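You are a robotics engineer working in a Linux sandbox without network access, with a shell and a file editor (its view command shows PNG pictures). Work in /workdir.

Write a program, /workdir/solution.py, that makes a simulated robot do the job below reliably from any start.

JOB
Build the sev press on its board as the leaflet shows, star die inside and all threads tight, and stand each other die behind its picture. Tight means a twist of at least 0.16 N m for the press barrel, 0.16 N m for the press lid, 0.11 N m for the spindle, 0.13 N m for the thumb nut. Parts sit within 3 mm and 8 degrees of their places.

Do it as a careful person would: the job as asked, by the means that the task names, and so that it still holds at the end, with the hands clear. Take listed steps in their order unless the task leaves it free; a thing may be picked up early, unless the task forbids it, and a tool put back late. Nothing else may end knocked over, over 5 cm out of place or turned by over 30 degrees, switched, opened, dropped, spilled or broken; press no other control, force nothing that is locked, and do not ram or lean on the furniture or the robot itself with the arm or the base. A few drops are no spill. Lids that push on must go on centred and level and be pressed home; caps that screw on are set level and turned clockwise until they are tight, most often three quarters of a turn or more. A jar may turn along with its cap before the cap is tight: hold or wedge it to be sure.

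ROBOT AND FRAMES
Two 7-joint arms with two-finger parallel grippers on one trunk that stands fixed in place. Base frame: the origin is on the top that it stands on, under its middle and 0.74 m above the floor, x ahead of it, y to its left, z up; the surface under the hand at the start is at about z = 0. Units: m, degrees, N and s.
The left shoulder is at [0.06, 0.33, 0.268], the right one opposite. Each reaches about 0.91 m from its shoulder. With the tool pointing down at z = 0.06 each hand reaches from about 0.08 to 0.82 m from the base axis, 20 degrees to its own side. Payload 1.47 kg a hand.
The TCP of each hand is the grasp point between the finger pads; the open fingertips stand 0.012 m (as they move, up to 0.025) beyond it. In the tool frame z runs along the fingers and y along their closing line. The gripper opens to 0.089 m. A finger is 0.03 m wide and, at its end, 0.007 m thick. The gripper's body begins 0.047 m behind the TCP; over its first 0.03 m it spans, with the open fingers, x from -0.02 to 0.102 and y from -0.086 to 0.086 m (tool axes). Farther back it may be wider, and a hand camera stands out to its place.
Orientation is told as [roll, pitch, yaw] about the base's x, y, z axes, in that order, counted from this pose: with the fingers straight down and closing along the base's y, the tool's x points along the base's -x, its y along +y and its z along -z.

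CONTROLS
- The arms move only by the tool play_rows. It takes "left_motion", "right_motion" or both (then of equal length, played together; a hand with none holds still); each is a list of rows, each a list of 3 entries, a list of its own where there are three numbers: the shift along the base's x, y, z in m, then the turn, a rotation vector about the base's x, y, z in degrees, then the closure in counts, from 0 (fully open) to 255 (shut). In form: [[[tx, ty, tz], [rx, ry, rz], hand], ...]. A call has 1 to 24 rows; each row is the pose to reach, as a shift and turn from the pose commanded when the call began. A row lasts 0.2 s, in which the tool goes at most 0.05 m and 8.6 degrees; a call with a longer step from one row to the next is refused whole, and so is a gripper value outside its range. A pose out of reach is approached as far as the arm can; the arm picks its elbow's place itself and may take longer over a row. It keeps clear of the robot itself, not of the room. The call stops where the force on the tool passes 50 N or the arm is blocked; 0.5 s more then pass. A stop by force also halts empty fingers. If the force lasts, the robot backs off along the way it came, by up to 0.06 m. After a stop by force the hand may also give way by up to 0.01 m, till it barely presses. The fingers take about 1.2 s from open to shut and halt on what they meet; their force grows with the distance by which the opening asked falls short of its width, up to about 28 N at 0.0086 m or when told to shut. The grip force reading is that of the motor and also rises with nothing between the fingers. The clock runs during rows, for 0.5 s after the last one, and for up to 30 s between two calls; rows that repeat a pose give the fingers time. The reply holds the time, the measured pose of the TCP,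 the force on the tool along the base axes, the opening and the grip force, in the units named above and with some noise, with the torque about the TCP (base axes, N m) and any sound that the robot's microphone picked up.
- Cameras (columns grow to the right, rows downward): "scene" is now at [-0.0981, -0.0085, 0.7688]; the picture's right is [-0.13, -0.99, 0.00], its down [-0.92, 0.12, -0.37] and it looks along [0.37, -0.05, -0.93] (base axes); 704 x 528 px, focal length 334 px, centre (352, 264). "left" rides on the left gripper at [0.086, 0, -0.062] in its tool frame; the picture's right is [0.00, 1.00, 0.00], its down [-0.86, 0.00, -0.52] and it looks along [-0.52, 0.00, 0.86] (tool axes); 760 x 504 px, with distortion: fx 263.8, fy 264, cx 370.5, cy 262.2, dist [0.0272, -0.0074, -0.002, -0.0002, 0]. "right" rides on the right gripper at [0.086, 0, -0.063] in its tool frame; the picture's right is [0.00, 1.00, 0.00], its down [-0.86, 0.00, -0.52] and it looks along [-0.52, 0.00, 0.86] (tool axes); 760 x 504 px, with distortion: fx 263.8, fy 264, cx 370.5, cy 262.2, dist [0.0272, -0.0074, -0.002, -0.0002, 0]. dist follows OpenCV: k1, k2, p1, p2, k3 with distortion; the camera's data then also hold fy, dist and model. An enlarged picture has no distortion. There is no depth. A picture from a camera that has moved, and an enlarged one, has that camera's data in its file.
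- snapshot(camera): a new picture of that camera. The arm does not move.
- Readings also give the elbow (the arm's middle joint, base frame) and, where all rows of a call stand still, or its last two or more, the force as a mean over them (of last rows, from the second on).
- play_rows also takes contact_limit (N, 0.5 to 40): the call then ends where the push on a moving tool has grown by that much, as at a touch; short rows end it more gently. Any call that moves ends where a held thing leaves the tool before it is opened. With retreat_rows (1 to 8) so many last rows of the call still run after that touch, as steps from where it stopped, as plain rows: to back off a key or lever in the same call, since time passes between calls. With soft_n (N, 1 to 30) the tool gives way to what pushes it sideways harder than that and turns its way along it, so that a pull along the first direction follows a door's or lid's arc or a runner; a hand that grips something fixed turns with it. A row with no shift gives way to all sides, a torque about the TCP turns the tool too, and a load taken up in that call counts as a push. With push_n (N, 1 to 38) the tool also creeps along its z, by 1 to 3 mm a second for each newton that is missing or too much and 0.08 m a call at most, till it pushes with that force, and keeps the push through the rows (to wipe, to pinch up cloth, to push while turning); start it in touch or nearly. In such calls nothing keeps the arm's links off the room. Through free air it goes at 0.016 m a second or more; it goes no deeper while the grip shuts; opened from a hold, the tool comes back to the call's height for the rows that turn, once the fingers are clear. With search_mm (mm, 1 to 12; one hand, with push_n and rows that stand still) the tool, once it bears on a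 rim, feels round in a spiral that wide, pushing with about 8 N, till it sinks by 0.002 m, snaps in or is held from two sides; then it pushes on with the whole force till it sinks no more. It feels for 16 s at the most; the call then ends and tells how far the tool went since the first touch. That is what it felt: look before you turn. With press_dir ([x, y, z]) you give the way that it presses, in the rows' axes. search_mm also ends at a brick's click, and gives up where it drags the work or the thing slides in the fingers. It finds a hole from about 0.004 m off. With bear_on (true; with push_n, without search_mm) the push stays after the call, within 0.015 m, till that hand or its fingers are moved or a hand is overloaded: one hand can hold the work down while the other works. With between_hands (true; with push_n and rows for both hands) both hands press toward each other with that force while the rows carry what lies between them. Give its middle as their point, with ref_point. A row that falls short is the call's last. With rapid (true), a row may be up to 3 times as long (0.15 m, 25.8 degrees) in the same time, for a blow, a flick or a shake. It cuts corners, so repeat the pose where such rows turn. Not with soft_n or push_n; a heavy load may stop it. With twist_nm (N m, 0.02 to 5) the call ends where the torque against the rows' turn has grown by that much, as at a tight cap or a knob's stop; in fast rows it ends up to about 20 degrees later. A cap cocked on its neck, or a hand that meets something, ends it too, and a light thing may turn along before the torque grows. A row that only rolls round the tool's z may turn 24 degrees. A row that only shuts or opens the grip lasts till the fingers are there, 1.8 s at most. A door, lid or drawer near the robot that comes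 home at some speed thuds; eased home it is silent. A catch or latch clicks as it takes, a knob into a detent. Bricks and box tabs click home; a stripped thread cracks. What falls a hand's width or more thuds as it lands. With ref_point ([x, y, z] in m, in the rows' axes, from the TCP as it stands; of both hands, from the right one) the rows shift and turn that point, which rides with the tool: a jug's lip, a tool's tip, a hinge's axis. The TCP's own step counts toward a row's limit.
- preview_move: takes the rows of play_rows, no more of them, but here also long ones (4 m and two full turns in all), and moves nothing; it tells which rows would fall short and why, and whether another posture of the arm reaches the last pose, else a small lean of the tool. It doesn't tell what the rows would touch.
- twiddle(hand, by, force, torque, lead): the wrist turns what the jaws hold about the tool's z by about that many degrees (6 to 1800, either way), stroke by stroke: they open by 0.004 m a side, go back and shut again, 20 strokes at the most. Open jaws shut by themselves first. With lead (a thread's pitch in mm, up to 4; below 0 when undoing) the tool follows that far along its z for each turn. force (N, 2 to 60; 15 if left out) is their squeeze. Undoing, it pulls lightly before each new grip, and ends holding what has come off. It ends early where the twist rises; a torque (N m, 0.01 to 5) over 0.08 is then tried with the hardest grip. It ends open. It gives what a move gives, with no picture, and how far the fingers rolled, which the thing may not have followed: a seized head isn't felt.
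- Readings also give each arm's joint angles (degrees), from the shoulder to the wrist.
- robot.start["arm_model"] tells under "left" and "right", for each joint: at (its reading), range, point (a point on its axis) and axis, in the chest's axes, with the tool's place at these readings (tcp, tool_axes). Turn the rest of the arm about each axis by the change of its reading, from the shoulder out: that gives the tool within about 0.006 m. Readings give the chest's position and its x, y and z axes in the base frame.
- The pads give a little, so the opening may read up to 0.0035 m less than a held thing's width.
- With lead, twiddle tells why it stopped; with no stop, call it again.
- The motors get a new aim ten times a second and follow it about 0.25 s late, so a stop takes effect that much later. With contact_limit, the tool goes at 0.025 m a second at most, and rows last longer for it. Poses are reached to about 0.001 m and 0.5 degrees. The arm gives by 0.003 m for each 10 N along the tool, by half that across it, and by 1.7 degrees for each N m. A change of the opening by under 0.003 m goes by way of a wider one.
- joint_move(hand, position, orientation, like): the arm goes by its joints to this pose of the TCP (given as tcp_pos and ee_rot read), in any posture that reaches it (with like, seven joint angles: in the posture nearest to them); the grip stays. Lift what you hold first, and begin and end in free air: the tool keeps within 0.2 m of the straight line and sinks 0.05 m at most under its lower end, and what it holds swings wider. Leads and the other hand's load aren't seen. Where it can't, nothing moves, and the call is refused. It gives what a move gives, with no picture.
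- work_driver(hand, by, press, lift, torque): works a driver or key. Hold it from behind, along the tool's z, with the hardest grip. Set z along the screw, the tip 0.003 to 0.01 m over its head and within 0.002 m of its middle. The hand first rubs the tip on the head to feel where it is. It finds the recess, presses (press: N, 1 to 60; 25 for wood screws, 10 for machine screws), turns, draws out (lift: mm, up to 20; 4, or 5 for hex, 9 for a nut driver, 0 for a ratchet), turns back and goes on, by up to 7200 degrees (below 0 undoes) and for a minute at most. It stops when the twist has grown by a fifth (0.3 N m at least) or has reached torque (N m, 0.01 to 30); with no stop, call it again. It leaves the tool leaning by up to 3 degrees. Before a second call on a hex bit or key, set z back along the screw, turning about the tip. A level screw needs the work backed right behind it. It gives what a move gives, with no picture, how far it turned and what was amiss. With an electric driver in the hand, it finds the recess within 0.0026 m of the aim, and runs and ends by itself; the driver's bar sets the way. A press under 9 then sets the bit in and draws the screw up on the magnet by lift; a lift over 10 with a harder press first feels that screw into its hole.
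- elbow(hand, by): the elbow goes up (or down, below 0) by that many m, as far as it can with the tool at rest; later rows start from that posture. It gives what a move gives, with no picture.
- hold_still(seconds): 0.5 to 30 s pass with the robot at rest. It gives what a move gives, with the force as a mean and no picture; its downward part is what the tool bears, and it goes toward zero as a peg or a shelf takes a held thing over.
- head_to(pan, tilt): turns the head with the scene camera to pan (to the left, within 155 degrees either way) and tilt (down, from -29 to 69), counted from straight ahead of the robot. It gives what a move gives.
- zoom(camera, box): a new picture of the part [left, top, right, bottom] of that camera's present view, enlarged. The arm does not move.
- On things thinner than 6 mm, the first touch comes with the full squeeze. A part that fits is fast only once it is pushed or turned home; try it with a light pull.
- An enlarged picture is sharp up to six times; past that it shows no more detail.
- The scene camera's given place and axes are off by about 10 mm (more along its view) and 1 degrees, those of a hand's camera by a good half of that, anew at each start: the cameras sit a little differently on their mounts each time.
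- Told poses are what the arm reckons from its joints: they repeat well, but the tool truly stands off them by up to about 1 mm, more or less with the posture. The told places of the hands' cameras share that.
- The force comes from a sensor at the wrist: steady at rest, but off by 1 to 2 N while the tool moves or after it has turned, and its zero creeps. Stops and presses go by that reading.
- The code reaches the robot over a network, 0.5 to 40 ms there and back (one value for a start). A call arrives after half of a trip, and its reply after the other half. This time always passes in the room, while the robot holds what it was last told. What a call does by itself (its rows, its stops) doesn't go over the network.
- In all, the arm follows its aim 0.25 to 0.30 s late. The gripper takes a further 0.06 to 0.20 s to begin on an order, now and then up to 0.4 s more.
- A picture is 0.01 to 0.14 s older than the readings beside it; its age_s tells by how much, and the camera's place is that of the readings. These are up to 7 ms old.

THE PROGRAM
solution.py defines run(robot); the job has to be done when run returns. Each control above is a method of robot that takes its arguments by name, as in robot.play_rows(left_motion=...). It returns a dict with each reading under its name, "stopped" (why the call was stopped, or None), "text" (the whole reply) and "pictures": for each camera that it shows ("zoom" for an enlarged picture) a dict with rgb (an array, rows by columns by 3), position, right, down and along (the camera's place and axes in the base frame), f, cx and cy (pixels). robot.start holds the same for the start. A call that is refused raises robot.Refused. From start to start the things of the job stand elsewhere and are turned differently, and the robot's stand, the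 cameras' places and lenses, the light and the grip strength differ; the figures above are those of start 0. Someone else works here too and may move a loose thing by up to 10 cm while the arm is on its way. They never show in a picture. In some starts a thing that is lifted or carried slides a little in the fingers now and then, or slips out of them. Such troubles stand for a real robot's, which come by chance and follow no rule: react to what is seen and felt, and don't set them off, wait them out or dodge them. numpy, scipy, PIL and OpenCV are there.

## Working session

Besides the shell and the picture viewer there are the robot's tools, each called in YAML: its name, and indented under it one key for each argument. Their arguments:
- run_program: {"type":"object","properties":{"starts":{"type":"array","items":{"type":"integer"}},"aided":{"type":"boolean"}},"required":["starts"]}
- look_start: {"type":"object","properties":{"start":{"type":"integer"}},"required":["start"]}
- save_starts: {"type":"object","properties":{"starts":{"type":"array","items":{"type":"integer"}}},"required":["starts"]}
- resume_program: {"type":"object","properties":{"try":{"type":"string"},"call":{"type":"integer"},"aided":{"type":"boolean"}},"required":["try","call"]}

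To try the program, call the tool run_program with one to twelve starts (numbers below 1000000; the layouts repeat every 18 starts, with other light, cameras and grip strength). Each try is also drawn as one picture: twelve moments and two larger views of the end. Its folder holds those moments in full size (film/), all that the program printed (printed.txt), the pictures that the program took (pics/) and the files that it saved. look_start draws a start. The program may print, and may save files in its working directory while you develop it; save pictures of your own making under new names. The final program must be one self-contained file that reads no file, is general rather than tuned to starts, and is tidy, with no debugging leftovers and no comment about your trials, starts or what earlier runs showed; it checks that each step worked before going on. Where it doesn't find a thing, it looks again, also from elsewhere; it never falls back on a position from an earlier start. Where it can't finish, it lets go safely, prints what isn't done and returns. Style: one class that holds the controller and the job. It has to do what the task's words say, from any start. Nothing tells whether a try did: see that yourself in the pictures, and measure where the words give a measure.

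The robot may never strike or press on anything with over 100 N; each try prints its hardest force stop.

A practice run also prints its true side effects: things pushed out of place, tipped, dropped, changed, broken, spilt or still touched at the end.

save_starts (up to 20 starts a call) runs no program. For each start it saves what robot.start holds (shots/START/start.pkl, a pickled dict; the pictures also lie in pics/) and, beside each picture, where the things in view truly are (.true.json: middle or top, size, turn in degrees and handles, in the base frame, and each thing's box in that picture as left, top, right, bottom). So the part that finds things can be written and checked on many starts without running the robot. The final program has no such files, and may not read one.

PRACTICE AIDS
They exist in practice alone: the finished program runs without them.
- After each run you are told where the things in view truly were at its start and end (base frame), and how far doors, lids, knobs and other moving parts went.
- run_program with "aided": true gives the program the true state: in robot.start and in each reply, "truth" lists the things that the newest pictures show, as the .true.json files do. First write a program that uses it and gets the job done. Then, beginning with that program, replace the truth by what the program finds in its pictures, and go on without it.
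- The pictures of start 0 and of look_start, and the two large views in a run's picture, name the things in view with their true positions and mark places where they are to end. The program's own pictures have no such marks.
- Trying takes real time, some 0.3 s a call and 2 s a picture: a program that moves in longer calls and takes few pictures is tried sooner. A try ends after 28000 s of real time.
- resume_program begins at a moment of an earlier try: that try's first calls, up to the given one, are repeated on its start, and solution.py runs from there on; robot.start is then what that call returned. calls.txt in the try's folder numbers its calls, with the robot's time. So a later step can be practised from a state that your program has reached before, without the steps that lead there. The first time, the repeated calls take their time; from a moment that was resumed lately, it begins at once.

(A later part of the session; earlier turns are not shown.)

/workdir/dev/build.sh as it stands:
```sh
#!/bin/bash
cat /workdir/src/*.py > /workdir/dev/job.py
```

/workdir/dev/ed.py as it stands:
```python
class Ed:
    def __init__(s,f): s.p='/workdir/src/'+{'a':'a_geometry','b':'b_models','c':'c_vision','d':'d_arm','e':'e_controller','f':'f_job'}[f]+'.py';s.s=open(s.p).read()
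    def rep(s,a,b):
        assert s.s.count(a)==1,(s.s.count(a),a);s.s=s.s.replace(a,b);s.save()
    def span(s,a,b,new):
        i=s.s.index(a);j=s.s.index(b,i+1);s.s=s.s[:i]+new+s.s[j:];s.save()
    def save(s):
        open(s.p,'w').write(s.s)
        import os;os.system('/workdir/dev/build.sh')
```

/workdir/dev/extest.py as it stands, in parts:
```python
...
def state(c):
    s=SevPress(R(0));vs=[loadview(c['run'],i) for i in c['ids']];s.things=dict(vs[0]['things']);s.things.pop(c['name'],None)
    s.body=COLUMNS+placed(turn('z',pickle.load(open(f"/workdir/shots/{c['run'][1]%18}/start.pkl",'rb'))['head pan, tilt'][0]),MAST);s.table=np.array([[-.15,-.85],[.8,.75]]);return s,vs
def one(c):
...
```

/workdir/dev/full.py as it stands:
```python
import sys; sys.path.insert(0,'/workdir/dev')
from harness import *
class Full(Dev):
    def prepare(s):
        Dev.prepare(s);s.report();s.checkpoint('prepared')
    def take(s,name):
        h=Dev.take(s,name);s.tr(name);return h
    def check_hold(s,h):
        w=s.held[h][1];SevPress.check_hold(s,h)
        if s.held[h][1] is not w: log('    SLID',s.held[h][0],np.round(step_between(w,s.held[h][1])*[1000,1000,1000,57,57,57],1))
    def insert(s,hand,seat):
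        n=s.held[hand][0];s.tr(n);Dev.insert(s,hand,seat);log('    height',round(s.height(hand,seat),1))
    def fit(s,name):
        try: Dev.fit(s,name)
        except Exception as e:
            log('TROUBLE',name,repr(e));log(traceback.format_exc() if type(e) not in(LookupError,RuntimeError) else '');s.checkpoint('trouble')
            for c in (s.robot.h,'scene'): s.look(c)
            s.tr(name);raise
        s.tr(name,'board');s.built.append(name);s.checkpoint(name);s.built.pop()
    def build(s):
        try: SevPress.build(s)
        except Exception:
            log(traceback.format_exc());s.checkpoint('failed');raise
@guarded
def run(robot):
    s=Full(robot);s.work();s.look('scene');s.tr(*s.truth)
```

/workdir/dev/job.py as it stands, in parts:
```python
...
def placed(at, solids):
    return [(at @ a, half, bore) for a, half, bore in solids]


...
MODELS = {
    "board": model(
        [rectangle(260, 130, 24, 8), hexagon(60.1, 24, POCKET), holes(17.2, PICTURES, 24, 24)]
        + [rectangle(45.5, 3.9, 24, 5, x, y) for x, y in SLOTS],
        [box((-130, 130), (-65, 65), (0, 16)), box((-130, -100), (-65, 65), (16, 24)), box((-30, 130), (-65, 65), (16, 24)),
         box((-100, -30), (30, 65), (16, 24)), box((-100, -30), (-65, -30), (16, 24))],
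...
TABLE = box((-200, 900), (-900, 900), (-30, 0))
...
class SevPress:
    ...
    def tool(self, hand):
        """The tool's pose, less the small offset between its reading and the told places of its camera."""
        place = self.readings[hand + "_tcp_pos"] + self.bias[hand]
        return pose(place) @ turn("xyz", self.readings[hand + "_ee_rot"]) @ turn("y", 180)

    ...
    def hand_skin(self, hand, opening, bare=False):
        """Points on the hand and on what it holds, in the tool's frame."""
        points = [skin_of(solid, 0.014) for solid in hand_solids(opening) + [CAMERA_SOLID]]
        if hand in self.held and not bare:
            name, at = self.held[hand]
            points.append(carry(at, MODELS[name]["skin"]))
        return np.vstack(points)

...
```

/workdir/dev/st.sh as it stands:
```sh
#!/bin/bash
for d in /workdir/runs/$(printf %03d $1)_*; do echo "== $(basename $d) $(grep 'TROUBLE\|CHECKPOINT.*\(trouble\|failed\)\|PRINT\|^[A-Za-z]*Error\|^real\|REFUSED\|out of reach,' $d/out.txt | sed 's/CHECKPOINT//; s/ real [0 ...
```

```bash
cd /workdir/dev; export PYTHONPATH=/workdir/dev; python3 - <<'E'
from ed import Ed
e=Ed('e')
e.rep('''        """The robot's own columns, what is around the table and all things that stand somewhere."""
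        return self.body + self.walls + [solid for name, at in self.things.items() if name not in without
                                         for solid in placed(at, MODELS[name]["solids"])]
''','''        """The robot's own columns and all things that stand somewhere."""
        return self.body + [solid for name, at in self.things.items() if name not in without
                            for solid in placed(at, MODELS[name]["solids"])]
''')
e.rep('''        return self.solids(without) + placed(self.tool(other), busy)''','''        return self.solids(without) + self.walls + placed(self.tool(other), busy)''')
e.rep('''else self.solids() + [TABLE], links)''','''else self.solids() + self.walls + [TABLE], links)''')
e=Ed('f')
e.rep('''        skin, solids, others = self.hand_skin(None, opening), self.solids() + [TABLE], self.solids(without=[name]) + [TABLE]
''','''        skin, others = self.hand_skin(None, opening), self.solids(without=[name]) + self.walls + [TABLE]
        solids = others + placed(self.things[name], MODELS[name]["solids"])
''')
E
sed -i 's/s.table=np.array(\[\[-.15,-.85\],\[.8,.75\]\]);/s.table=np.array([[-.15,-.85],[.8,.75]]);s.walls=[];/' extest.py
cp job.py ../solution.py; python3 -c "import job"
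```

```text
Traceback (most recent call last):
  File "<string>", line 1, in <module>
    import job
  File "/workdir/dev/job.py", line 13, in <module>
    import cv2
ModuleNotFoundError: No module named 'cv2'
```

run_program:
  starts: [36,39,48]

```text
start 36: the program ran to its end; ended at 1137 s after 563 calls; force stops 0; side effects: none; picture: runs/031_start36/film.png
truly, at the start (base frame, m): press board middle [0.193, -0.095, 0.012], turned -89.0 degrees; die ring middle [0.334, 0.004, 0.01], turned -114.0 degrees; fine die middle [0.301, -0.31, 0.029], turned -90.0 degrees; coarse die middle [0.181, -0.31, 0.029], turned -90.0 degrees; ribbon die middle [0.361, -0.311, 0.029], turned -90.0 degrees; three hole die middle [0.241, -0.31, 0.029], turned -90.0 degrees; piston middle [0.417, 0.103, 0.037], turned 88.0 degrees; cross handle middle [0.134, 0.084, 0.008], turned 19.0 degrees; press barrel middle [0.285, 0.353, 0.048], turned 51.0 degrees; press lid middle [0.037, 0.183, 0.014], turned 149.0 degrees; spindle middle [0.34, -0.449, 0.062], turned -81.0 degrees; thumb nut middle [0.258, 0.127, 0.01], turned -106.0 degrees; sev press leaflet middle [0.524, -0.153, 0.133], turned -93.0 degrees; parts holder middle [0.301, -0.455, 0.02], turned -81.0 degrees; die holder middle [0.271, -0.31, 0.009], turned -90.0 degrees
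truly, at the end (base frame, m): press board middle [0.193, -0.095, 0.012], turned -89.0 degrees; die ring middle [0.192, -0.031, 0.026], turned -151.0 degrees; fine die middle [0.234, -0.119, 0.035], turned -89.0 degrees; coarse die middle [0.235, -0.186, 0.036], turned -89.0 degrees; ribbon die middle [0.176, -0.121, 0.036], turned -89.0 degrees; three hole die middle [0.177, -0.188, 0.035], turned 91.0 degrees; piston middle [0.191, -0.031, 0.059], turned 90.0 degrees; cross handle middle [0.192, -0.03, 0.182], turned 90.0 degrees; press barrel middle [0.192, -0.031, 0.07], turned 47.0 degrees; press lid middle [0.192, -0.031, 0.119], turned -112.0 degrees; spindle middle [0.192, -0.031, 0.146], turned 89.0 degrees; thumb nut middle [0.192, -0.031, 0.196], turned -60.0 degrees; parts holder middle [0.301, -0.455, 0.02], turned -81.0 degrees; die holder middle [0.299, -0.306, 0.009], turned -90.0 degrees; sev press leaflet middle [0.524, -0.153, 0.133], turned -93.0 degrees
The press is built and the dies stand in their slots.

start 39: the program ran to its end; ended at 747 s after 456 calls; force stops 0; side effects: none; picture: runs/031_start39/film.png
truly, at the start (base frame, m): press board middle [0.349, -0.127, 0.012], turned -94.0 degrees; die ring middle [0.484, 0.241, 0.01], turned 98.0 degrees; fine die middle [0.302, -0.324, 0.029], turned -85.0 degrees; coarse die middle [0.182, -0.334, 0.029], turned -85.0 degrees; ribbon die middle [0.362, -0.318, 0.029], turned -85.0 degrees; three hole die middle [0.242, -0.329, 0.029], turned -85.0 degrees; star die middle [0.178, -0.474, 0.026], turned -82.0 degrees; piston middle [0.232, -0.103, 0.037], turned 9.0 degrees; cross handle middle [0.356, 0.159, 0.008], turned -88.0 degrees; press barrel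 middle [0.133, 0.091, 0.048], turned 77.0 degrees; press lid middle [0.225, 0.246, 0.014], turned 118.0 degrees; spindle middle [0.258, -0.463, 0.062], turned -82.0 degrees; thumb nut middle [0.253, 0.107, 0.01], turned -166.0 degrees; sev press leaflet middle [0.551, -0.12, 0.133], turned -94.0 degrees; parts holder middle [0.218, -0.468, 0.02], turned -82.0 degrees
truly, at the end (base frame, m): press board middle [0.35, -0.128, 0.012], turned -94.0 degrees; die ring middle [0.354, -0.064, 0.026], turned 86.0 degrees; fine die middle [0.389, -0.155, 0.035], turned 86.0 degrees; coarse die middle [0.384, -0.222, 0.035], turned -93.0 degrees; ribbon die middle [0.332, -0.152, 0.035], turned 86.0 degrees; three hole die middle [0.326, -0.219, 0.035], turned 86.0 degrees; star die middle [0.35, -0.061, 0.042], turned 77.0 degrees; piston middle [0.232, -0.103, 0.037], turned 9.0 degrees; cross handle middle [0.356, 0.159, 0.008], turned -88.0 degrees; press barrel middle [0.133, 0.091, 0.048], turned 77.0 degrees; press lid middle [0.225, 0.246, 0.014], turned 118.0 degrees; spindle middle [0.258, -0.463, 0.062], turned -82.0 degrees; thumb nut middle [0.253, 0.107, 0.01], turned -166.0 degrees; parts holder middle [0.218, -0.468, 0.02], turned -82.0 degrees; die holder middle [0.301, -0.327, 0.009], turned -85.0 degrees
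Stopped: it found no way there; nothing moved.
Not fitted: star die, press barrel, piston, press lid, spindle, cross handle, thumb nut.

start 48: the program ran to its end; ended at 974 s after 486 calls; force stops 0; side effects: none; picture: runs/031_start48/film.png
truly, at the start (base frame, m): press board middle [0.339, -0.027, 0.012], turned -89.0 degrees; die ring middle [0.188, -0.083, 0.01], turned -88.0 degrees; fine die middle [0.432, -0.258, 0.029], turned -89.0 degrees; coarse die middle [0.312, -0.259, 0.029], turned -89.0 degrees; ribbon die middle [0.492, -0.258, 0.029], turned -89.0 degrees; three hole die middle [0.372, -0.259, 0.029], turned -89.0 degrees; star die middle [0.328, -0.359, 0.026], turned -105.0 degrees; piston middle [0.485, -0.097, 0.037], turned -37.0 degrees; cross handle middle [0.391, 0.195, 0.008], turned -112.0 degrees; press barrel middle [0.483, 0.143, 0.048], turned -7.0 degrees; press lid middle [0.159, 0.197, 0.014], turned 123.0 degrees; spindle middle [0.406, -0.38, 0.062], turned -105.0 degrees; thumb nut middle [0.273, 0.392, 0.01], turned -100.0 degrees; die holder middle [0.402, -0.259, 0.009], turned -89.0 degrees; parts holder middle [0.367, -0.37, 0.02], turned -105.0 degrees; sev press leaflet middle [0.658, -0.026, 0.133], turned -93.0 degrees
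truly, at the end (base frame, m): press board middle [0.339, -0.027, 0.012], turned -89.0 degrees; die ring middle [0.337, 0.038, 0.026], turned -31.0 degrees; fine die middle [0.379, -0.051, 0.036], turned -89.0 degrees; coarse die middle [0.381, -0.118, 0.035], turned -89.0 degrees; ribbon die middle [0.322, -0.052, 0.036], turned -88.0 degrees; three hole die middle [0.323, -0.119, 0.036], turned -89.0 degrees; star die middle [0.336, 0.039, 0.021], turned 176.0 degrees; piston middle [0.337, 0.039, 0.059], turned -18.0 degrees; cross handle middle [0.337, 0.038, 0.183], turned 100.0 degrees; press barrel middle [0.337, 0.038, 0.07], turned 16.0 degrees; press lid middle [0.337, 0.038, 0.12], turned -158.0 degrees; spindle middle [0.337, 0.038, 0.147], turned 7.0 degrees; thumb nut middle [0.337, 0.038, 0.197], turned 169.0 degrees; parts holder middle [0.367, -0.37, 0.02], turned -105.0 degrees; die holder middle [0.402, -0.259, 0.009], turned -89.0 degrees
The press is built and the dies stand in their slots.
```

```bash
cd /workdir; ls runs/031_start39 | head; grep -n "" runs/031_start39/calls.txt | sed -n '340,460p' | cut -c1-150
```

```text
calls.txt
film
film.png
pics
printed.txt
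solution.py
340:340 563.6 s preview_move
341:341 565.5 s play_rows
342:342 569.2 s joint_move
343:343 569.2 s preview_move
344:344 574.3 s play_rows
345:345 574.3 s zoom
346:346 581.0 s preview_move
347:347 583.0 s play_rows
348:348 585.9 s joint_move
349:349 585.9 s preview_move
350:350 589.7 s play_rows
351:351 589.7 s zoom
352:352 589.8 s preview_move
353:353 590.6 s play_rows
354:354 592.7 s joint_move
355:355 592.7 s preview_move
356:356 597.7 s play_rows
357:357 597.7 s zoom
358:358 597.7 s preview_move
359:359 601.3 s play_rows
360:360 601.3 s zoom
361:361 601.4 s preview_move
362:362 601.4 s preview_move
363:363 601.5 s preview_move
364:364 601.8 s preview_move
365:365 601.8 s preview_move
366:366 601.8 s preview_move
367:367 603.8 s play_rows
368:368 606.3 s joint_move
369:369 606.3 s preview_move
370:370 610.6 s play_rows
371:371 610.7 s zoom
372:372 610.9 s preview_move
373:373 614.4 s play_rows
374:374 614.4 s zoom
375:375 614.5 s preview_move
376:376 618.0 s play_rows
377:377 618.0 s zoom
378:378 618.1 s preview_move
379:379 618.2 s preview_move
380:380 618.2 s preview_move
381:381 622.6 s play_rows
382:382 622.6 s zoom
383:383 622.8 s preview_move
384:384 624.8 s play_rows
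385:385 628.7 s joint_move
386:386 628.8 s preview_move
387:387 631.9 s play_rows
388:388 631.9 s zoom
389:389 632.0 s preview_move
390:390 632.7 s play_rows
391:391 634.1 s joint_move
392:392 634.1 s preview_move
393:393 639.5 s play_rows
394:394 639.5 s zoom
395:395 639.7 s preview_move
396:396 643.6 s play_rows
397:397 643.6 s zoom
398:398 643.8 s preview_move
399:399 649.1 s play_rows
400:400 652.7 s play_rows
401:401 652.7 s zoom
402:402 652.8 s preview_move
403:403 658.2 s play_rows
404:404 659.3 s play_rows
405:405 659.4 s zoom
406:406 664.7 s preview_move
407:407 666.1 s play_rows
408:408 667.8 s joint_move
409:409 667.8 s preview_move
410:410 672.4 s play_rows
411:411 672.4 s zoom
412:412 672.5 s preview_move
413:413 675.7 s play_rows
414:414 675.7 s zoom
415:415 676.2 s preview_move
416:416 678.2 s play_rows
417:417 680.9 s joint_move
418:418 680.9 s preview_move
419:419 686.3 s play_rows
420:420 687.4 s play_rows
421:421 687.4 s zoom
422:422 687.6 s preview_move
423:423 687.6 s preview_move
424:424 693.0 s play_rows
425:425 694.4 s play_rows
426:426 694.4 s zoom
427:427 700.3 s preview_move
428:428 701.8 s play_rows
429:429 704.1 s joint_move
430:430 704.1 s preview_move
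431:431 707.1 s play_rows
432:432 707.1 s zoom
433:433 708.0 s preview_move
434:434 708.7 s play_rows
435:435 715.7 s joint_move
436:436 715.7 s preview_move
437:437 722.3 s joint_move
438:438 731.9 s joint_move
439:439 731.9 s preview_move
440:440 735.7 s play_rows
441:441 735.7 s zoom
442:442 735.9 s preview_move
443:443 739.5 s play_rows
444:444 739.5 s zoom
445:445 744.4 s preview_move
446:446 747.0 s play_rows
447:447 747.0 s zoom
448:448 747.1 s zoom
449:449 747.2 s zoom
450:450 747.3 s zoom
451:451 747.4 s zoom
```

View /workdir/runs/031_start39/film.png

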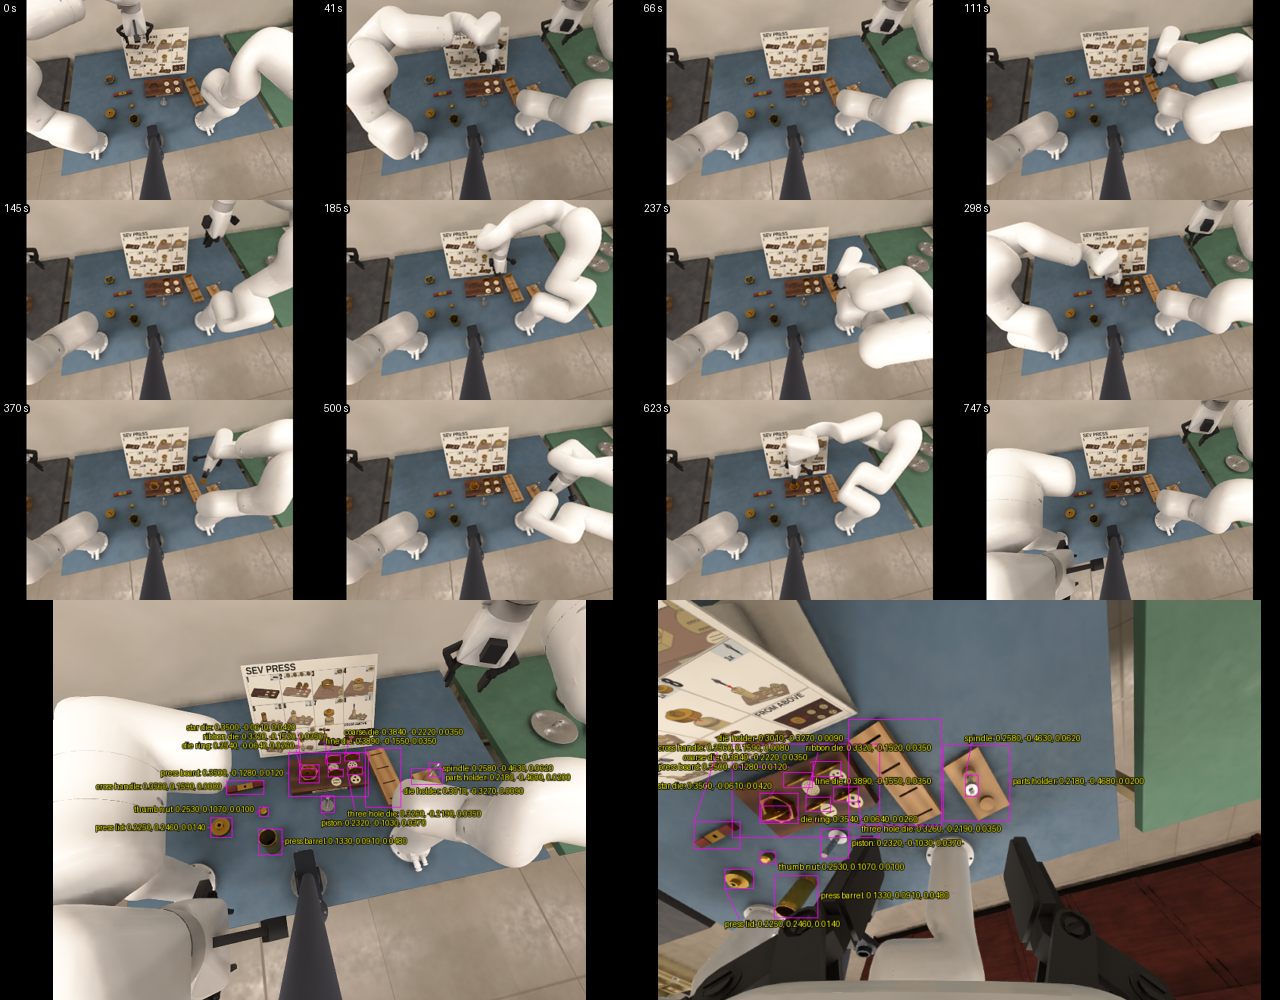

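```bash
cd /workdir; cp dev/full.py solution.py
```

```text
(no output)
```

run_program:
  starts: [39]
  aided: true

```text
start 39: the program ran to its end; ended at 557 s after 349 calls; force stops 0; side effects: none; picture: runs/032_start39/film.png
truly, at the start (base frame, m): press board middle [0.349, -0.127, 0.012], turned -94.0 degrees; die ring middle [0.484, 0.241, 0.01], turned 98.0 degrees; fine die middle [0.302, -0.324, 0.029], turned -85.0 degrees; coarse die middle [0.182, -0.334, 0.029], turned -85.0 degrees; ribbon die middle [0.362, -0.318, 0.029], turned -85.0 degrees; three hole die middle [0.242, -0.329, 0.029], turned -85.0 degrees; star die middle [0.178, -0.474, 0.026], turned -82.0 degrees; piston middle [0.232, -0.103, 0.037], turned 9.0 degrees; cross handle middle [0.356, 0.159, 0.008], turned -88.0 degrees; press barrel middle [0.133, 0.091, 0.048], turned 77.0 degrees; press lid middle [0.225, 0.246, 0.014], turned 118.0 degrees; spindle middle [0.258, -0.463, 0.062], turned -82.0 degrees; thumb nut middle [0.253, 0.107, 0.01], turned -166.0 degrees; sev press leaflet middle [0.551, -0.12, 0.133], turned -94.0 degrees; parts holder middle [0.218, -0.468, 0.02], turned -82.0 degrees
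truly, at the end (base frame, m): press board middle [0.349, -0.127, 0.012], turned -94.0 degrees; die ring middle [0.353, -0.062, 0.026], turned 86.0 degrees; fine die middle [0.387, -0.155, 0.036], turned 86.0 degrees; coarse die middle [0.383, -0.221, 0.036], turned -94.0 degrees; ribbon die middle [0.331, -0.151, 0.035], turned 86.0 degrees; three hole die middle [0.326, -0.218, 0.036], turned 86.0 degrees; star die middle [0.359, -0.066, 0.035], turned 180.0 degrees; piston middle [0.232, -0.103, 0.037], turned 9.0 degrees; cross handle middle [0.356, 0.159, 0.008], turned -88.0 degrees; press barrel middle [0.133, 0.091, 0.048], turned 77.0 degrees; press lid middle [0.225, 0.246, 0.014], turned 118.0 degrees; spindle middle [0.258, -0.463, 0.062], turned -82.0 degrees; thumb nut middle [0.253, 0.107, 0.01], turned -166.0 degrees
```

```bash
cd /workdir; dev/st.sh 32; f=runs/032_start39/out.txt; n=$(grep -n "> fit star die" $f | head -1 | cut -d: -f1); sed -n "$n,\$p" $f | cut -c1-230 | head -120
```

```text
== 032_start39 star ('the star die slipped');224 trouble;star ('the star die slipped');254 trouble;5 refused;star Refused('it found no way there; nothing moved');340 trouble;342 failed;PRINT Stopped: it found no way there; nothing moved.;refused;PRINT Not fitted: star, barrel, piston, press lid, spindle, cross handle, thumb nut.;real 552;
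> fit star die
 > fetch star die
  > take star die
   > seize star die
    > hover star die
  #200 t316.0 play_ l7  p[353.7, -62.1, 349.8] r[0.1, 0.5, 146.3] F[-0.2, 0.0, 0.0] Tz-0.01 w67.5/0.1 q[18, 2, 36, 95, -2, 83, 21]
  #201 t318.3 joint l  p[340.8, 459.3, 350.1] r[0.0, -0.2, -155.2] F[0.2, -0.2, -0.2] Tz-0.01 w67.5/0.0 q[-24, -32, 0, 126, 0, 86, 0]
  #202 t323.3 joint r  p[248.7, -558.0, 350.3] r[-0.1, 0.0, 37.1] F[0.4, 1.7, 0.9] Tz0.0 w14.1/0.1 q[34, -21, -63, 104, 161, -86, -64]
  #203 t325.1 play_ r2  p[248.7, -558.0, 350.2] r[-0.1, 0.0, 37.1] F[0.4, 1.62, 1.08] Tz0.0 w63.6/0.0 q[34, -21, -63, 104, 161, -86, -64]
  #205 t328.6 play_ r15  p[178.9, -472.9, 139.9] r[0.3, -0.1, 37.5] F[0.57, 1.57, 0.52] Tz0.01 w63.6/0.1 q[16, -33, -48, 154, 151, -54, -46]
    < hover [right (0.0 0.0 19.7 y-60.0 t0.2,-0.1)]
    = measure v206 star die (178.9 -473.4 25.4 y-82.7 t-0.1,-0.2) -> [(178.8 -474.0 25.8 y-82.7 t-0.1,-0.2) 0.9722]
  #207 t331.0 play_ r8  p[178.9, -473.5, 55.3] r[0.3, -0.1, 37.5] F[0.6, 1.54, 0.56] Tz0.01 w63.6/0.1 q[28, -16, -67, 158, 151, -33, -50]
    = measure v208 star die (178.8 -474.0 25.8 y-82.7 t-0.1,-0.2) -> [(178.5 -474.0 25.7 y-82.6 t-0.1,-0.1) 1]
  #209 t332.7 play_ r5  p[178.5, -473.2, 50.1] r[-0.1, 0.3, 37.5] F[0.32, 1.62, 1.01] Tz0.01 w63.6/0.1 q[29, -15, -68, 158, 151, -31, -50]
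    > close_in right star die (0.0 0.0 19.7 y-60.0 t0.2,-0.1) 50.8
  #210 t334.0 play_ r4 {'contact_limit': 6} p[178.6, -472.9, 45.6] r[-0.4, -0.1, 37.0] F[-0.01, 0.08, 0.05] Tz0.01 w63.6/0.0 q[30, -14, -69, 158, 152, -29, -50]
  #211 t335.6 play_ r2  p[178.3, -473.5, 45.3] r[-0.2, -0.2, 37.2] F[-0.01, 0.13, 0.26] Tz0.0 w50.4/27.1 q[31, -15, -70, 158, 152, -30, -51]
   < seize [right (0.0 0.0 19.7 y-60.0 t0.2,-0.1)]
   = measure v212 star die (178.5 -474.0 25.7 y-82.6 t-0.1,-0.1) -> [(178.9 -473.8 25.7 y-82.6 t-0.2,0.0) 0.934]
   > lift_off right star die (-0.1 0.4 19.8 y-60.2 t-0.1,-0.3)
  #213 t337.8 play_ r8  p[178.0, -473.5, 74.7] r[-0.2, -0.2, 37.2] F[0.01, 0.18, -0.38] Tz-0.01 w50.4/27.1 q[21, -22, -58, 158, 149, -38, -47]
    = measure v214 star die (178.3 -473.8 55.3 y-82.6 t-0.2,0.0) -> [(178.3 -473.7 55.2 y-82.6 t-0.3,0.1) 0.934]
  < take right
    TRUTH star die (178.3 -473.8 55.1 y-82.6 t-0.0,-0.1) {'centre': [0.178, -0.473, 0.055], 'yaw': -82.0, 'tilt': 0, 'foot_top_z': [0.053, 0.057]}
 < fetch right
 > bring right
  #216 t352.9 play_ r9  p[219.3, -522.0, 350.0] r[-0.3, -0.2, 37.1] F[0.0, 0.0, -0.2] Tz0.0 w50.4/27.2 q[23, -30, -47, 114, 159, -87, -56]
  #217 t354.2 joint r  p[293.8, -663.7, 386.4] r[-41.1, 3.0, 34.9] F[-0.3, 2.9, 0.5] Tz-0.12 w50.4/27.4 q[14, -30, -38, 116, 133, -58, -47]
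  #218 t355.5 joint r  p[378.6, -717.7, 505.9] r[-73.2, 9.2, 46.5] F[-0.4, 4.8, 1.6] Tz-0.45 w50.4/27.3 q[7, -30, -31, 118, 108, -30, -38]
  #219 t356.8 joint r  p[420.9, -692.3, 603.9] r[-88.3, 26.5, 54.8] F[-0.7, 4.9, 2.0] Tz-0.53 w50.4/27.9 q[-1, -31, -23, 121, 77, -15, -25]
  #220 t358.2 joint r  p[502.6, -587.7, 606.1] r[-89.1, 26.3, 84.7] F[-0.9, 4.4, 2.0] Tz-0.65 w50.4/27.3 q[1, -32, -24, 120, 79, 14, -28]
  #221 t359.7 joint r  p[499.7, -444.8, 503.6] r[-47.0, 35.5, 137.3] F[-1.1, 1.6, 0.6] Tz-0.23 w50.4/27.8 q[-12, -32, -12, 124, 39, 50, -14]
  #222 t361.3 joint r  p[340.1, -460.4, 350.5] r[-0.2, 0.1, 155.0] F[-0.6, -2.4, -1.7] Tz0.01 w50.4/27.4 q[-23, -33, -1, 127, 0, 86, 1]
  #224 t362.8 play_ r24  p[341.4, -398.6, 349.4] r[0.7, 0.1, 167.0] F[-0.5, -1.9, -0.5] Tz0.02 w16.7/1.8 q[-19, -37, 4, 129, 2, 87, -3] heard: thud stopped in row 5 (right hand): the held thing left the tool; the commanded pose is
TROUBLE star die LookupError('the star die slipped out of the fingers')

CHECKPOINT 224 trouble real 336
    TRUTH star die (341.4 -399.8 329.7 y47.2 t-0.0,1.0) {'centre': [0.34, -0.401, 0.002], 'yaw': 54.0, 'tilt': 0, 'foot_top_z': [0.0, 0.003]}
> let_go
  #227 t365.0 play_ r8 {'contact_limit': 6} p[341.0, -399.3, 379.8] r[0.5, 0.1, 166.8] F[-0.11, -0.02, 0.11] Tz-0.01 w0.0/21.0 q[-19, -36, 4, 123, 2, 92, -3]
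> let_go
> fit star die
 > fetch star die
  > hunt star die
  #228 t367.0 play_ r2  p[341.0, -399.3, 379.7] r[0.6, 0.1, 166.8] F[-0.07, -0.1, -0.02] Tz0.0 w69.5/0.0 q[-19, -36, 4, 123, 2, 92, -3]
  #230 t369.7 play_ r11  p[357.5, -471.4, 219.9] r[-0.2, -0.1, 150.0] F[0.22, -0.19, -0.39] Tz0.0 w69.5/0.1 q[-24, -27, -1, 144, 0, 63, 5]
   > on_table [ 0.3434 -0.4071  0.015 ]
   < on_table True
   > on_table [ 0.4463 -0.2995  0.015 ]
   < on_table True
   > on_table [ 0.466  -0.3298  0.015 ]
   < on_table True
   > examine star die [ 0.3434 -0.4071  0.015 ]
  #233 t372.6 play_ r11  p[360.4, -417.3, 105.7] r[-0.2, -0.1, 150.0] F[0.24, -0.16, -0.09] Tz0.0 w69.5/0.0 q[-21, -19, 5, 158, 3, 41, 12]
  #236 t376.2 play_ r15  p[352.9, -389.7, 105.4] r[0.1, -0.1, -120.1] F[0.01, 0.39, 0.22] Tz0.0 w69.5/0.1 q[-6, -22, -6, 161, -4, 41, -69]
  #239 t381.7 play_ r24  p[332.8, -424.3, 105.4] r[-0.3, -0.3, 60.1] F[0.5, 1.8, 0.7] Tz0.0 w69.5/0.1 q[-38, -26, 21, 163, 14, 42, 90]
  #240 t382.8 play_ r3  p[333.4, -424.3, 105.5] r[-0.3, -0.3, 60.2] F[0.45, 1.86, 0.7] Tz0.0 w69.5/0.0 q[-38, -26, 21, 163, 14, 42, 90]
    > on_table [ 0.3474 -0.4066  0.015 ]
    < on_table True
    > on_table [ 0.3445 -0.3958  0.015 ]
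    < on_table True
    > on_table [ 0.336  -0.4095  0.015 ]
    < on_table True
   < examine [0.8331 (340.0 -402.3 1.6 y-126.0 t0.3,-0.3)]
   > settle star die (340.0 -402.3 1.6 y-126.0 t0.3,-0.3)
  > pick_up star die
  #243 t393.9 play_ r12  p[340.1, -402.1, 102.1] r[-0.2, -0.2, 113.9] F[-0.01, 0.51, 0.12] Tz0.0 w69.5/0.0 q[-28, -24, 15, 163, 10, 41, 44]
   = measure v244 star die (340.0 -402.3 1.5 y-126.0 t0.0,0.0) -> [(339.7 -402.6 2.1 y-126.0 t0.0,-0.0) 0.9252]
   > close_in right star die (0.0 0.0 20.7 y60.0 t0.0,0.0) 50.8
  #245 t398.5 play_ r19 {'contact_limit': 6} p[339.4, -402.2, 23.2] r[0.2, 0.2, 113.9] F[0.14, 0.18, 0.2] Tz0.0 w69.5/0.1 q[-30, -6, 17, 166, 5, 20, 49]
  #246 t400.6 play_ r2  p[339.5, -402.2, 23.6] r[0.2, 0.2, 113.9] F[0.2, 0.19, 0.57] Tz0.01 w50.8/27.1 q[-30, -6, 17, 166, 5, 20, 49]
   > lift_off right star die (0.0 0.0 20.7 y60.0 t0.0,0.0)
  #247 t402.7 play_ r8  p[339.4, -402.0, 52.6] r[0.2, 0.2, 113.9] F[-0.07, -0.06, -0.3] Tz-0.01 w50.8/26.4 q[-29, -14, 16, 165, 8, 28, 46]
    = measure v248 star die (339.6 -402.7 31.9 y-126.1 t-0.1,0.2) -> [(338.8 -402.2 30.6 y-126.0 t-0.1,-0.3) 0.9151]
    SLID star die [-0.8  0.5  1.3  0.3 -0.5 -0.1]
  < pick_up right
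 < fetch right
 > bring right
  #250 t408.5 play_ r24  p[353.5, -61.7, 86.3] r[-0.1, 0.4, -123.9] F[0.19, -0.1, -0.69] Tz0.0 w50.8/26.6 q[14, 0, 28, 143, 0, 36, -14]
  = measure v251 board (350.3 -127.3 0.3 y-93.6 t0.0,0.0) -> [(349.2 -128.0 0.1 y-94.2 t0.0,0.0) 0.7923]
 < bring (-0.0 0.0 4.5 y30.0 t-0.0,0.0)
    TRUTH star die (353.7 -63.2 64.2 y-3.8 t0.3,-0.1) {'centre': [0.353, -0.062, 0.064], 'yaw': 176.0, 'tilt': 0, 'foot_top_z': [0.062, 0.066]}
 > insert right (-0.0 0.0 4.5 y30.0 t-0.0,0.0)
  = measure v252 star die (353.7 -63.2 64.1 y-3.8 t0.3,-0.1) -> [(353.7 -63.1 64.0 y-3.8 t-0.0,-0.1) 0.9057]
  = measure v253 die ring (353.9 -63.2 16.0 y-34.2 t0.0,0.0) -> [(353.7 -63.2 16.0 y-34.1 t0.0,0.0) 0.8778]
  #254 t411.2 play_ r6 {'contact_limit': 5} p[353.6, -61.6, 73.3] r[0.4, 0.6, -123.9] F[0.06, 0.12, -0.32] Tz0.0 w7.7/0.9 q[15, 2, 28, 144, -2, 34, -12] stopped in row 6 (right hand): the held thing left the tool; the commanded po
TROUBLE star die LookupError('the star die slipped out of the fingers')

CHECKPOINT 254 trouble real 387
    TRUTH star die (353.9 -63.1 51.3 y-3.8 t-0.2,0.0) {'centre': [0.359, -0.066, 0.035], 'yaw': 180.0, 'tilt': 33, 'foot_top_z': [0.015, 0.055]}
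> let_go
  #257 t413.4 play_ r8 {'contact_limit': 6} p[353.6, -61.1, 103.3] r[0.4, 0.6, -123.9] F[-0.12, 0.1, -0.03] Tz-0.01 w0.0/23.1 q[15, -3, 28, 143, 2, 39, -15]
> let_go
  #258 t414.7 play_ r2  p[353.5, -61.2, 103.2] r[0.4, 0.6, -123.9] F[-0.07, 0.16, -0.03] Tz0.0 w12.1/0.1 q[15, -3, 28, 143, 2, 39, -15]
  #259 t416.3 play_ r5  p[352.6, -61.7, 163.6] r[0.4, 0.6, -123.9] F[-0.21, -0.05, 0.32] Tz0.0 w12.1/0.0 q[16, -11, 27, 139, 6, 50, -18]
> fit star die
 > fetch star die
  > hunt star die
  #260 t418.1 play_ r2  p[352.6, -61.7, 163.4] r[0.4, 0.6, -123.9] F[-0.25, 0.08, 0.12] Tz0.0 w69.5/0.1 q[16, -11, 27, 139, 6, 50, -18]
  #262 t420.4 play_ r9  p[370.4, -51.5, 220.0] r[-0.1, 0.0, -150.0] F[0.08, -0.27, -0.13] Tz0.01 w69.5/0.2 q[12, -11, 28, 128, 6, 61, 7]
   > on_table [ 0.458  -0.1296  0.015 ]
   < on_table True
   > examine star die [ 0.458  -0.1296  0.015 ]
  #265 t425.1 play_ r19  p[447.2, -111.1, 105.9] r[-0.2, 0.1, -60.1] F[0.49, 1.57, 0.24] Tz0.0 w69.5/0.1 q[13, 6, 16, 132, -2, 42, -89]
  #268 t430.6 play_ r24  p[448.1, -135.5, 156.2] r[0.0, 0.0, 135.1] F[-0.3, 0.0, -0.1] Tz0.0 w69.5/0.0 q[11, -1, 15, 131, 0, 50, 71]
  #269 t434.1 play_ r15  p[448.2, -145.9, 105.7] r[-0.1, -0.1, 60.2] F[0.4, 1.4, 0.4] Tz0.01 w69.5/0.2 q[10, 3, 16, 136, -1, 41, 146]
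  #272 t439.7 play_ r24  p[474.7, -118.4, 205.7] r[-0.1, -0.1, -149.9] F[-0.4, -0.4, -0.5] Tz-0.01 w69.5/0.1 q[14, 1, 13, 120, 0, 60, -3]
  #273 t440.8 play_ r3  p[474.8, -118.7, 205.9] r[-0.1, -0.1, -150.1] F[-0.38, -0.38, -0.43] Tz0.0 w69.5/0.1 q[14, 1, 13, 120, 0, 60, -3]
    > on_table [ 0.4547 -0.1359  0.015 ]
    < on_table True
    > on_table [ 0.4558 -0.124   0.015 ]
    < on_table True
    > on_table [ 0.4623 -0.1346  0.015 ]
    < on_table True
   < examine [0.1526 (450.1 -150.7 24.6 y-36.7 t72.2,-0.2)]
   > examine star die [ 0.1789 -0.4734  0.0254]
  #276 t451.5 play_ r20  p[188.5, -489.2, 105.4] r[-0.1, 0.0, 120.1] F[0.23, -0.15, -0.46] Tz0.0 w69.5/0.0 q[-35, -52, -21, 176, -20, 56, 23]
  #279 t455.1 play_ r15  p[196.0, -462.7, 105.5] r[0.0, 0.3, -149.9] F[-0.05, -0.11, -0.33] Tz0.0 w69.5/0.0 q[-18, -63, -35, 178, -34, 65, -50]
  #281 preview right hand would fall short: row 3, 4 (row 3: the arm would meet the robot's body; short by 0.002 m and 8.0 degrees; another postu
```

```bash
cd /workdir/dev
sed -i "s/^QUIET={/QUIET={'on_table',/" harness.py
export OMP_NUM_THREADS=1 OPENBLAS_NUM_THREADS=1; python3 exset.py "(30,32)"; echo; time python3 extest.py "(30,32)" bad
```

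```text
30/0 fine die 90 True 0.7152 90; 30/0 thumb nut 166 True 0.2901 87; 30/0 thumb nut 184 False 0.1273 87; 30/0 thumb nut 217 False 0.06921 87; 30/0 thumb nut 235 False 0.1181 87; 30/0 press lid 919 True 0.7059 0; 30/0 press lid 950 True 0.7117 0; 30/0 spindle 987 True 0.3757 49; 30/0 spindle 997 True 0.4638 49; 30/0 spindle 1047 True 0.4264 85; 30/0 spindle 1057 False 0.1458 85; 30/1 star die 73 True 0.8017 16; 30/1 star die 107 True 0.819 0; 30/1 star die 134 True 0.7831 0; 30/1 die ring 174 True 0.7235 0; 30/1 die ring 201 True 0.7092 0; 30/1 die ring 232 True 0.7111 0; 30/1 piston 271 True 0.6359 0; 30/1 piston 303 True 0.6041 0; 30/1 coarse die 344 True 0.7216 90; 30/16 star die 74 True 0.6926 0; 30/16 star die 108 True 0.7961 0; 30/16 die ring 143 True 0.7314 180; 30/16 die ring 191 True 0.7258 0; 30/16 piston 226 True 0.2941 103; 30/16 piston 243 False 0.0 103; 30/16 piston 261 False 0.1307 103; 30/16 piston 319 False 0.06497 103; 30/16 piston 358 True 0.2977 103; 30/16 piston 400 True 0.6823 0; 30/16 piston 432 True 0.7218 0; 30/16 fine die 465 True 0.6911 90; 30/2 cross handle 87 True 0.7782 90; 30/2 cross handle 135 True 0.8165 90; 30/2 cross handle 157 True 0.7923 90; 30/2 press barrel 192 True 0.8448 0; 30/2 press barrel 223 True 0.8118 0; 30/2 spindle 258 True 0.2531 96; 30/2 spindle 268 False 0.0627 96; 30/2 spindle 279 True 0.3168 96; 30/2 spindle 298 False 0.0 96; 30/2 spindle 310 False 0.0 96; 30/5 cross handle 84 True 0.7981 0; 30/5 cross handle 116 True 0.8876 0; 30/5 press barrel 158 False 0.0 0; 30/5 press barrel 175 True 0.8692 0; 30/5 press barrel 206 True 0.829 0; 30/5 spindle 241 False 0.0 85; 30/5 spindle 251 False 0.1201 85; 30/5 spindle 263 False 0.0 85; 30/5 spindle 280 False 0.1168 85; 30/9 coarse die 80 True 0.7653 116; 30/9 thumb nut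 149 False 0.03544 0; 30/9 thumb nut 161 True 0.6935 0; 30/9 thumb nut 194 True 0.6902 0; 30/9 press lid 227 False 0.2441 43; 30/9 press lid 237 True 0.6749 43; 30/9 press lid 264 True 0.6847 0; 30/9 press lid 295 True 0.6998 0; 30/9 spindle 330 True 0.2425 83; 30/9 spindle 342 True 0.4108 83; 30/9 spindle 359 False 0.04623 83; 30/9 spindle 371 False 0.0 83; 30/9 spindle 390 False 0.07709 83; 30/9 spindle 402 False 0.06311 83; 30/9 spindle 423 True 0.1785 83; 30/9 spindle 441 False 0.0 83; 30/9 spindle 458 True 0.2092 83; 30/9 spindle 473 False 0.06679 83; 32/39 star die 234 True 0.8331 0; 32/39 star die 266 False 0.1526 33; 32/39 star die 277 False 0.0 33; 32/39 star die 301 False 0.1743 33; 32/39 star die 316 False 0.2422 33; 
30/0 thumb nut 166         here tilt 87 merit 0.29 err 1.9 dtilt -68 5s BAD
30/0 spindle 987           here tilt 49 merit 0.38 err 2.5 dtilt 1 16s 
30/0 spindle 1047          here tilt 85 merit 0.43 err 0.6 dtilt -1 15s 
30/16 piston 226           here tilt103 merit 0.29 err 0.9 dtilt 3 6s BAD
30/16 piston 358           here tilt103 merit 0.30 err 0.8 dtilt 2 8s 
30/2 spindle 258           here tilt 96 merit 0.25 err 2.9 dtilt -1 12s 
30/2 spindle 279           here tilt 96 merit 0.32 err 1.4 dtilt -2 13s 
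30/5 cross handle 84       here tilt  0 merit 0.80 err 1.3 dtilt 3 23s BAD
30/9 press lid 227         away tilt 43 merit 0.24 err 210.5 dtilt 27 10s BAD
30/9 spindle 330           here tilt 83 merit 0.24 err 2.2 dtilt 3 14s 
30/9 spindle 342           here tilt 83 merit 0.41 err 1.1 dtilt 0 13s 
30/9 spindle 423           here tilt 83 merit 0.18 err 0.8 dtilt 0 12s 
30/9 spindle 458           here tilt 83 merit 0.21 err 0.7 dtilt 1 13s 
32/39 star die 316         away tilt 33 merit 0.24 err 221.3 dtilt 39 5s BAD
good [0.18, 0.21, 0.24, 0.25, 0.3, 0.32, 0.38, 0.41, 0.43, 0.46, 0.6, 0.64] 44 of 47 wrong [0.17, 0.24, 0.24, 0.29, 0.29, 0.8]
real	5m25.892s
user	10m41.345s
sys	0m2.442s
```

```bash
cd /workdir/dev; python3 exset.py "(30,32)" "nut 166" "piston 226" "spindle 1047" "spindle 423" "spindle 279"
```

```text
(no output)
```

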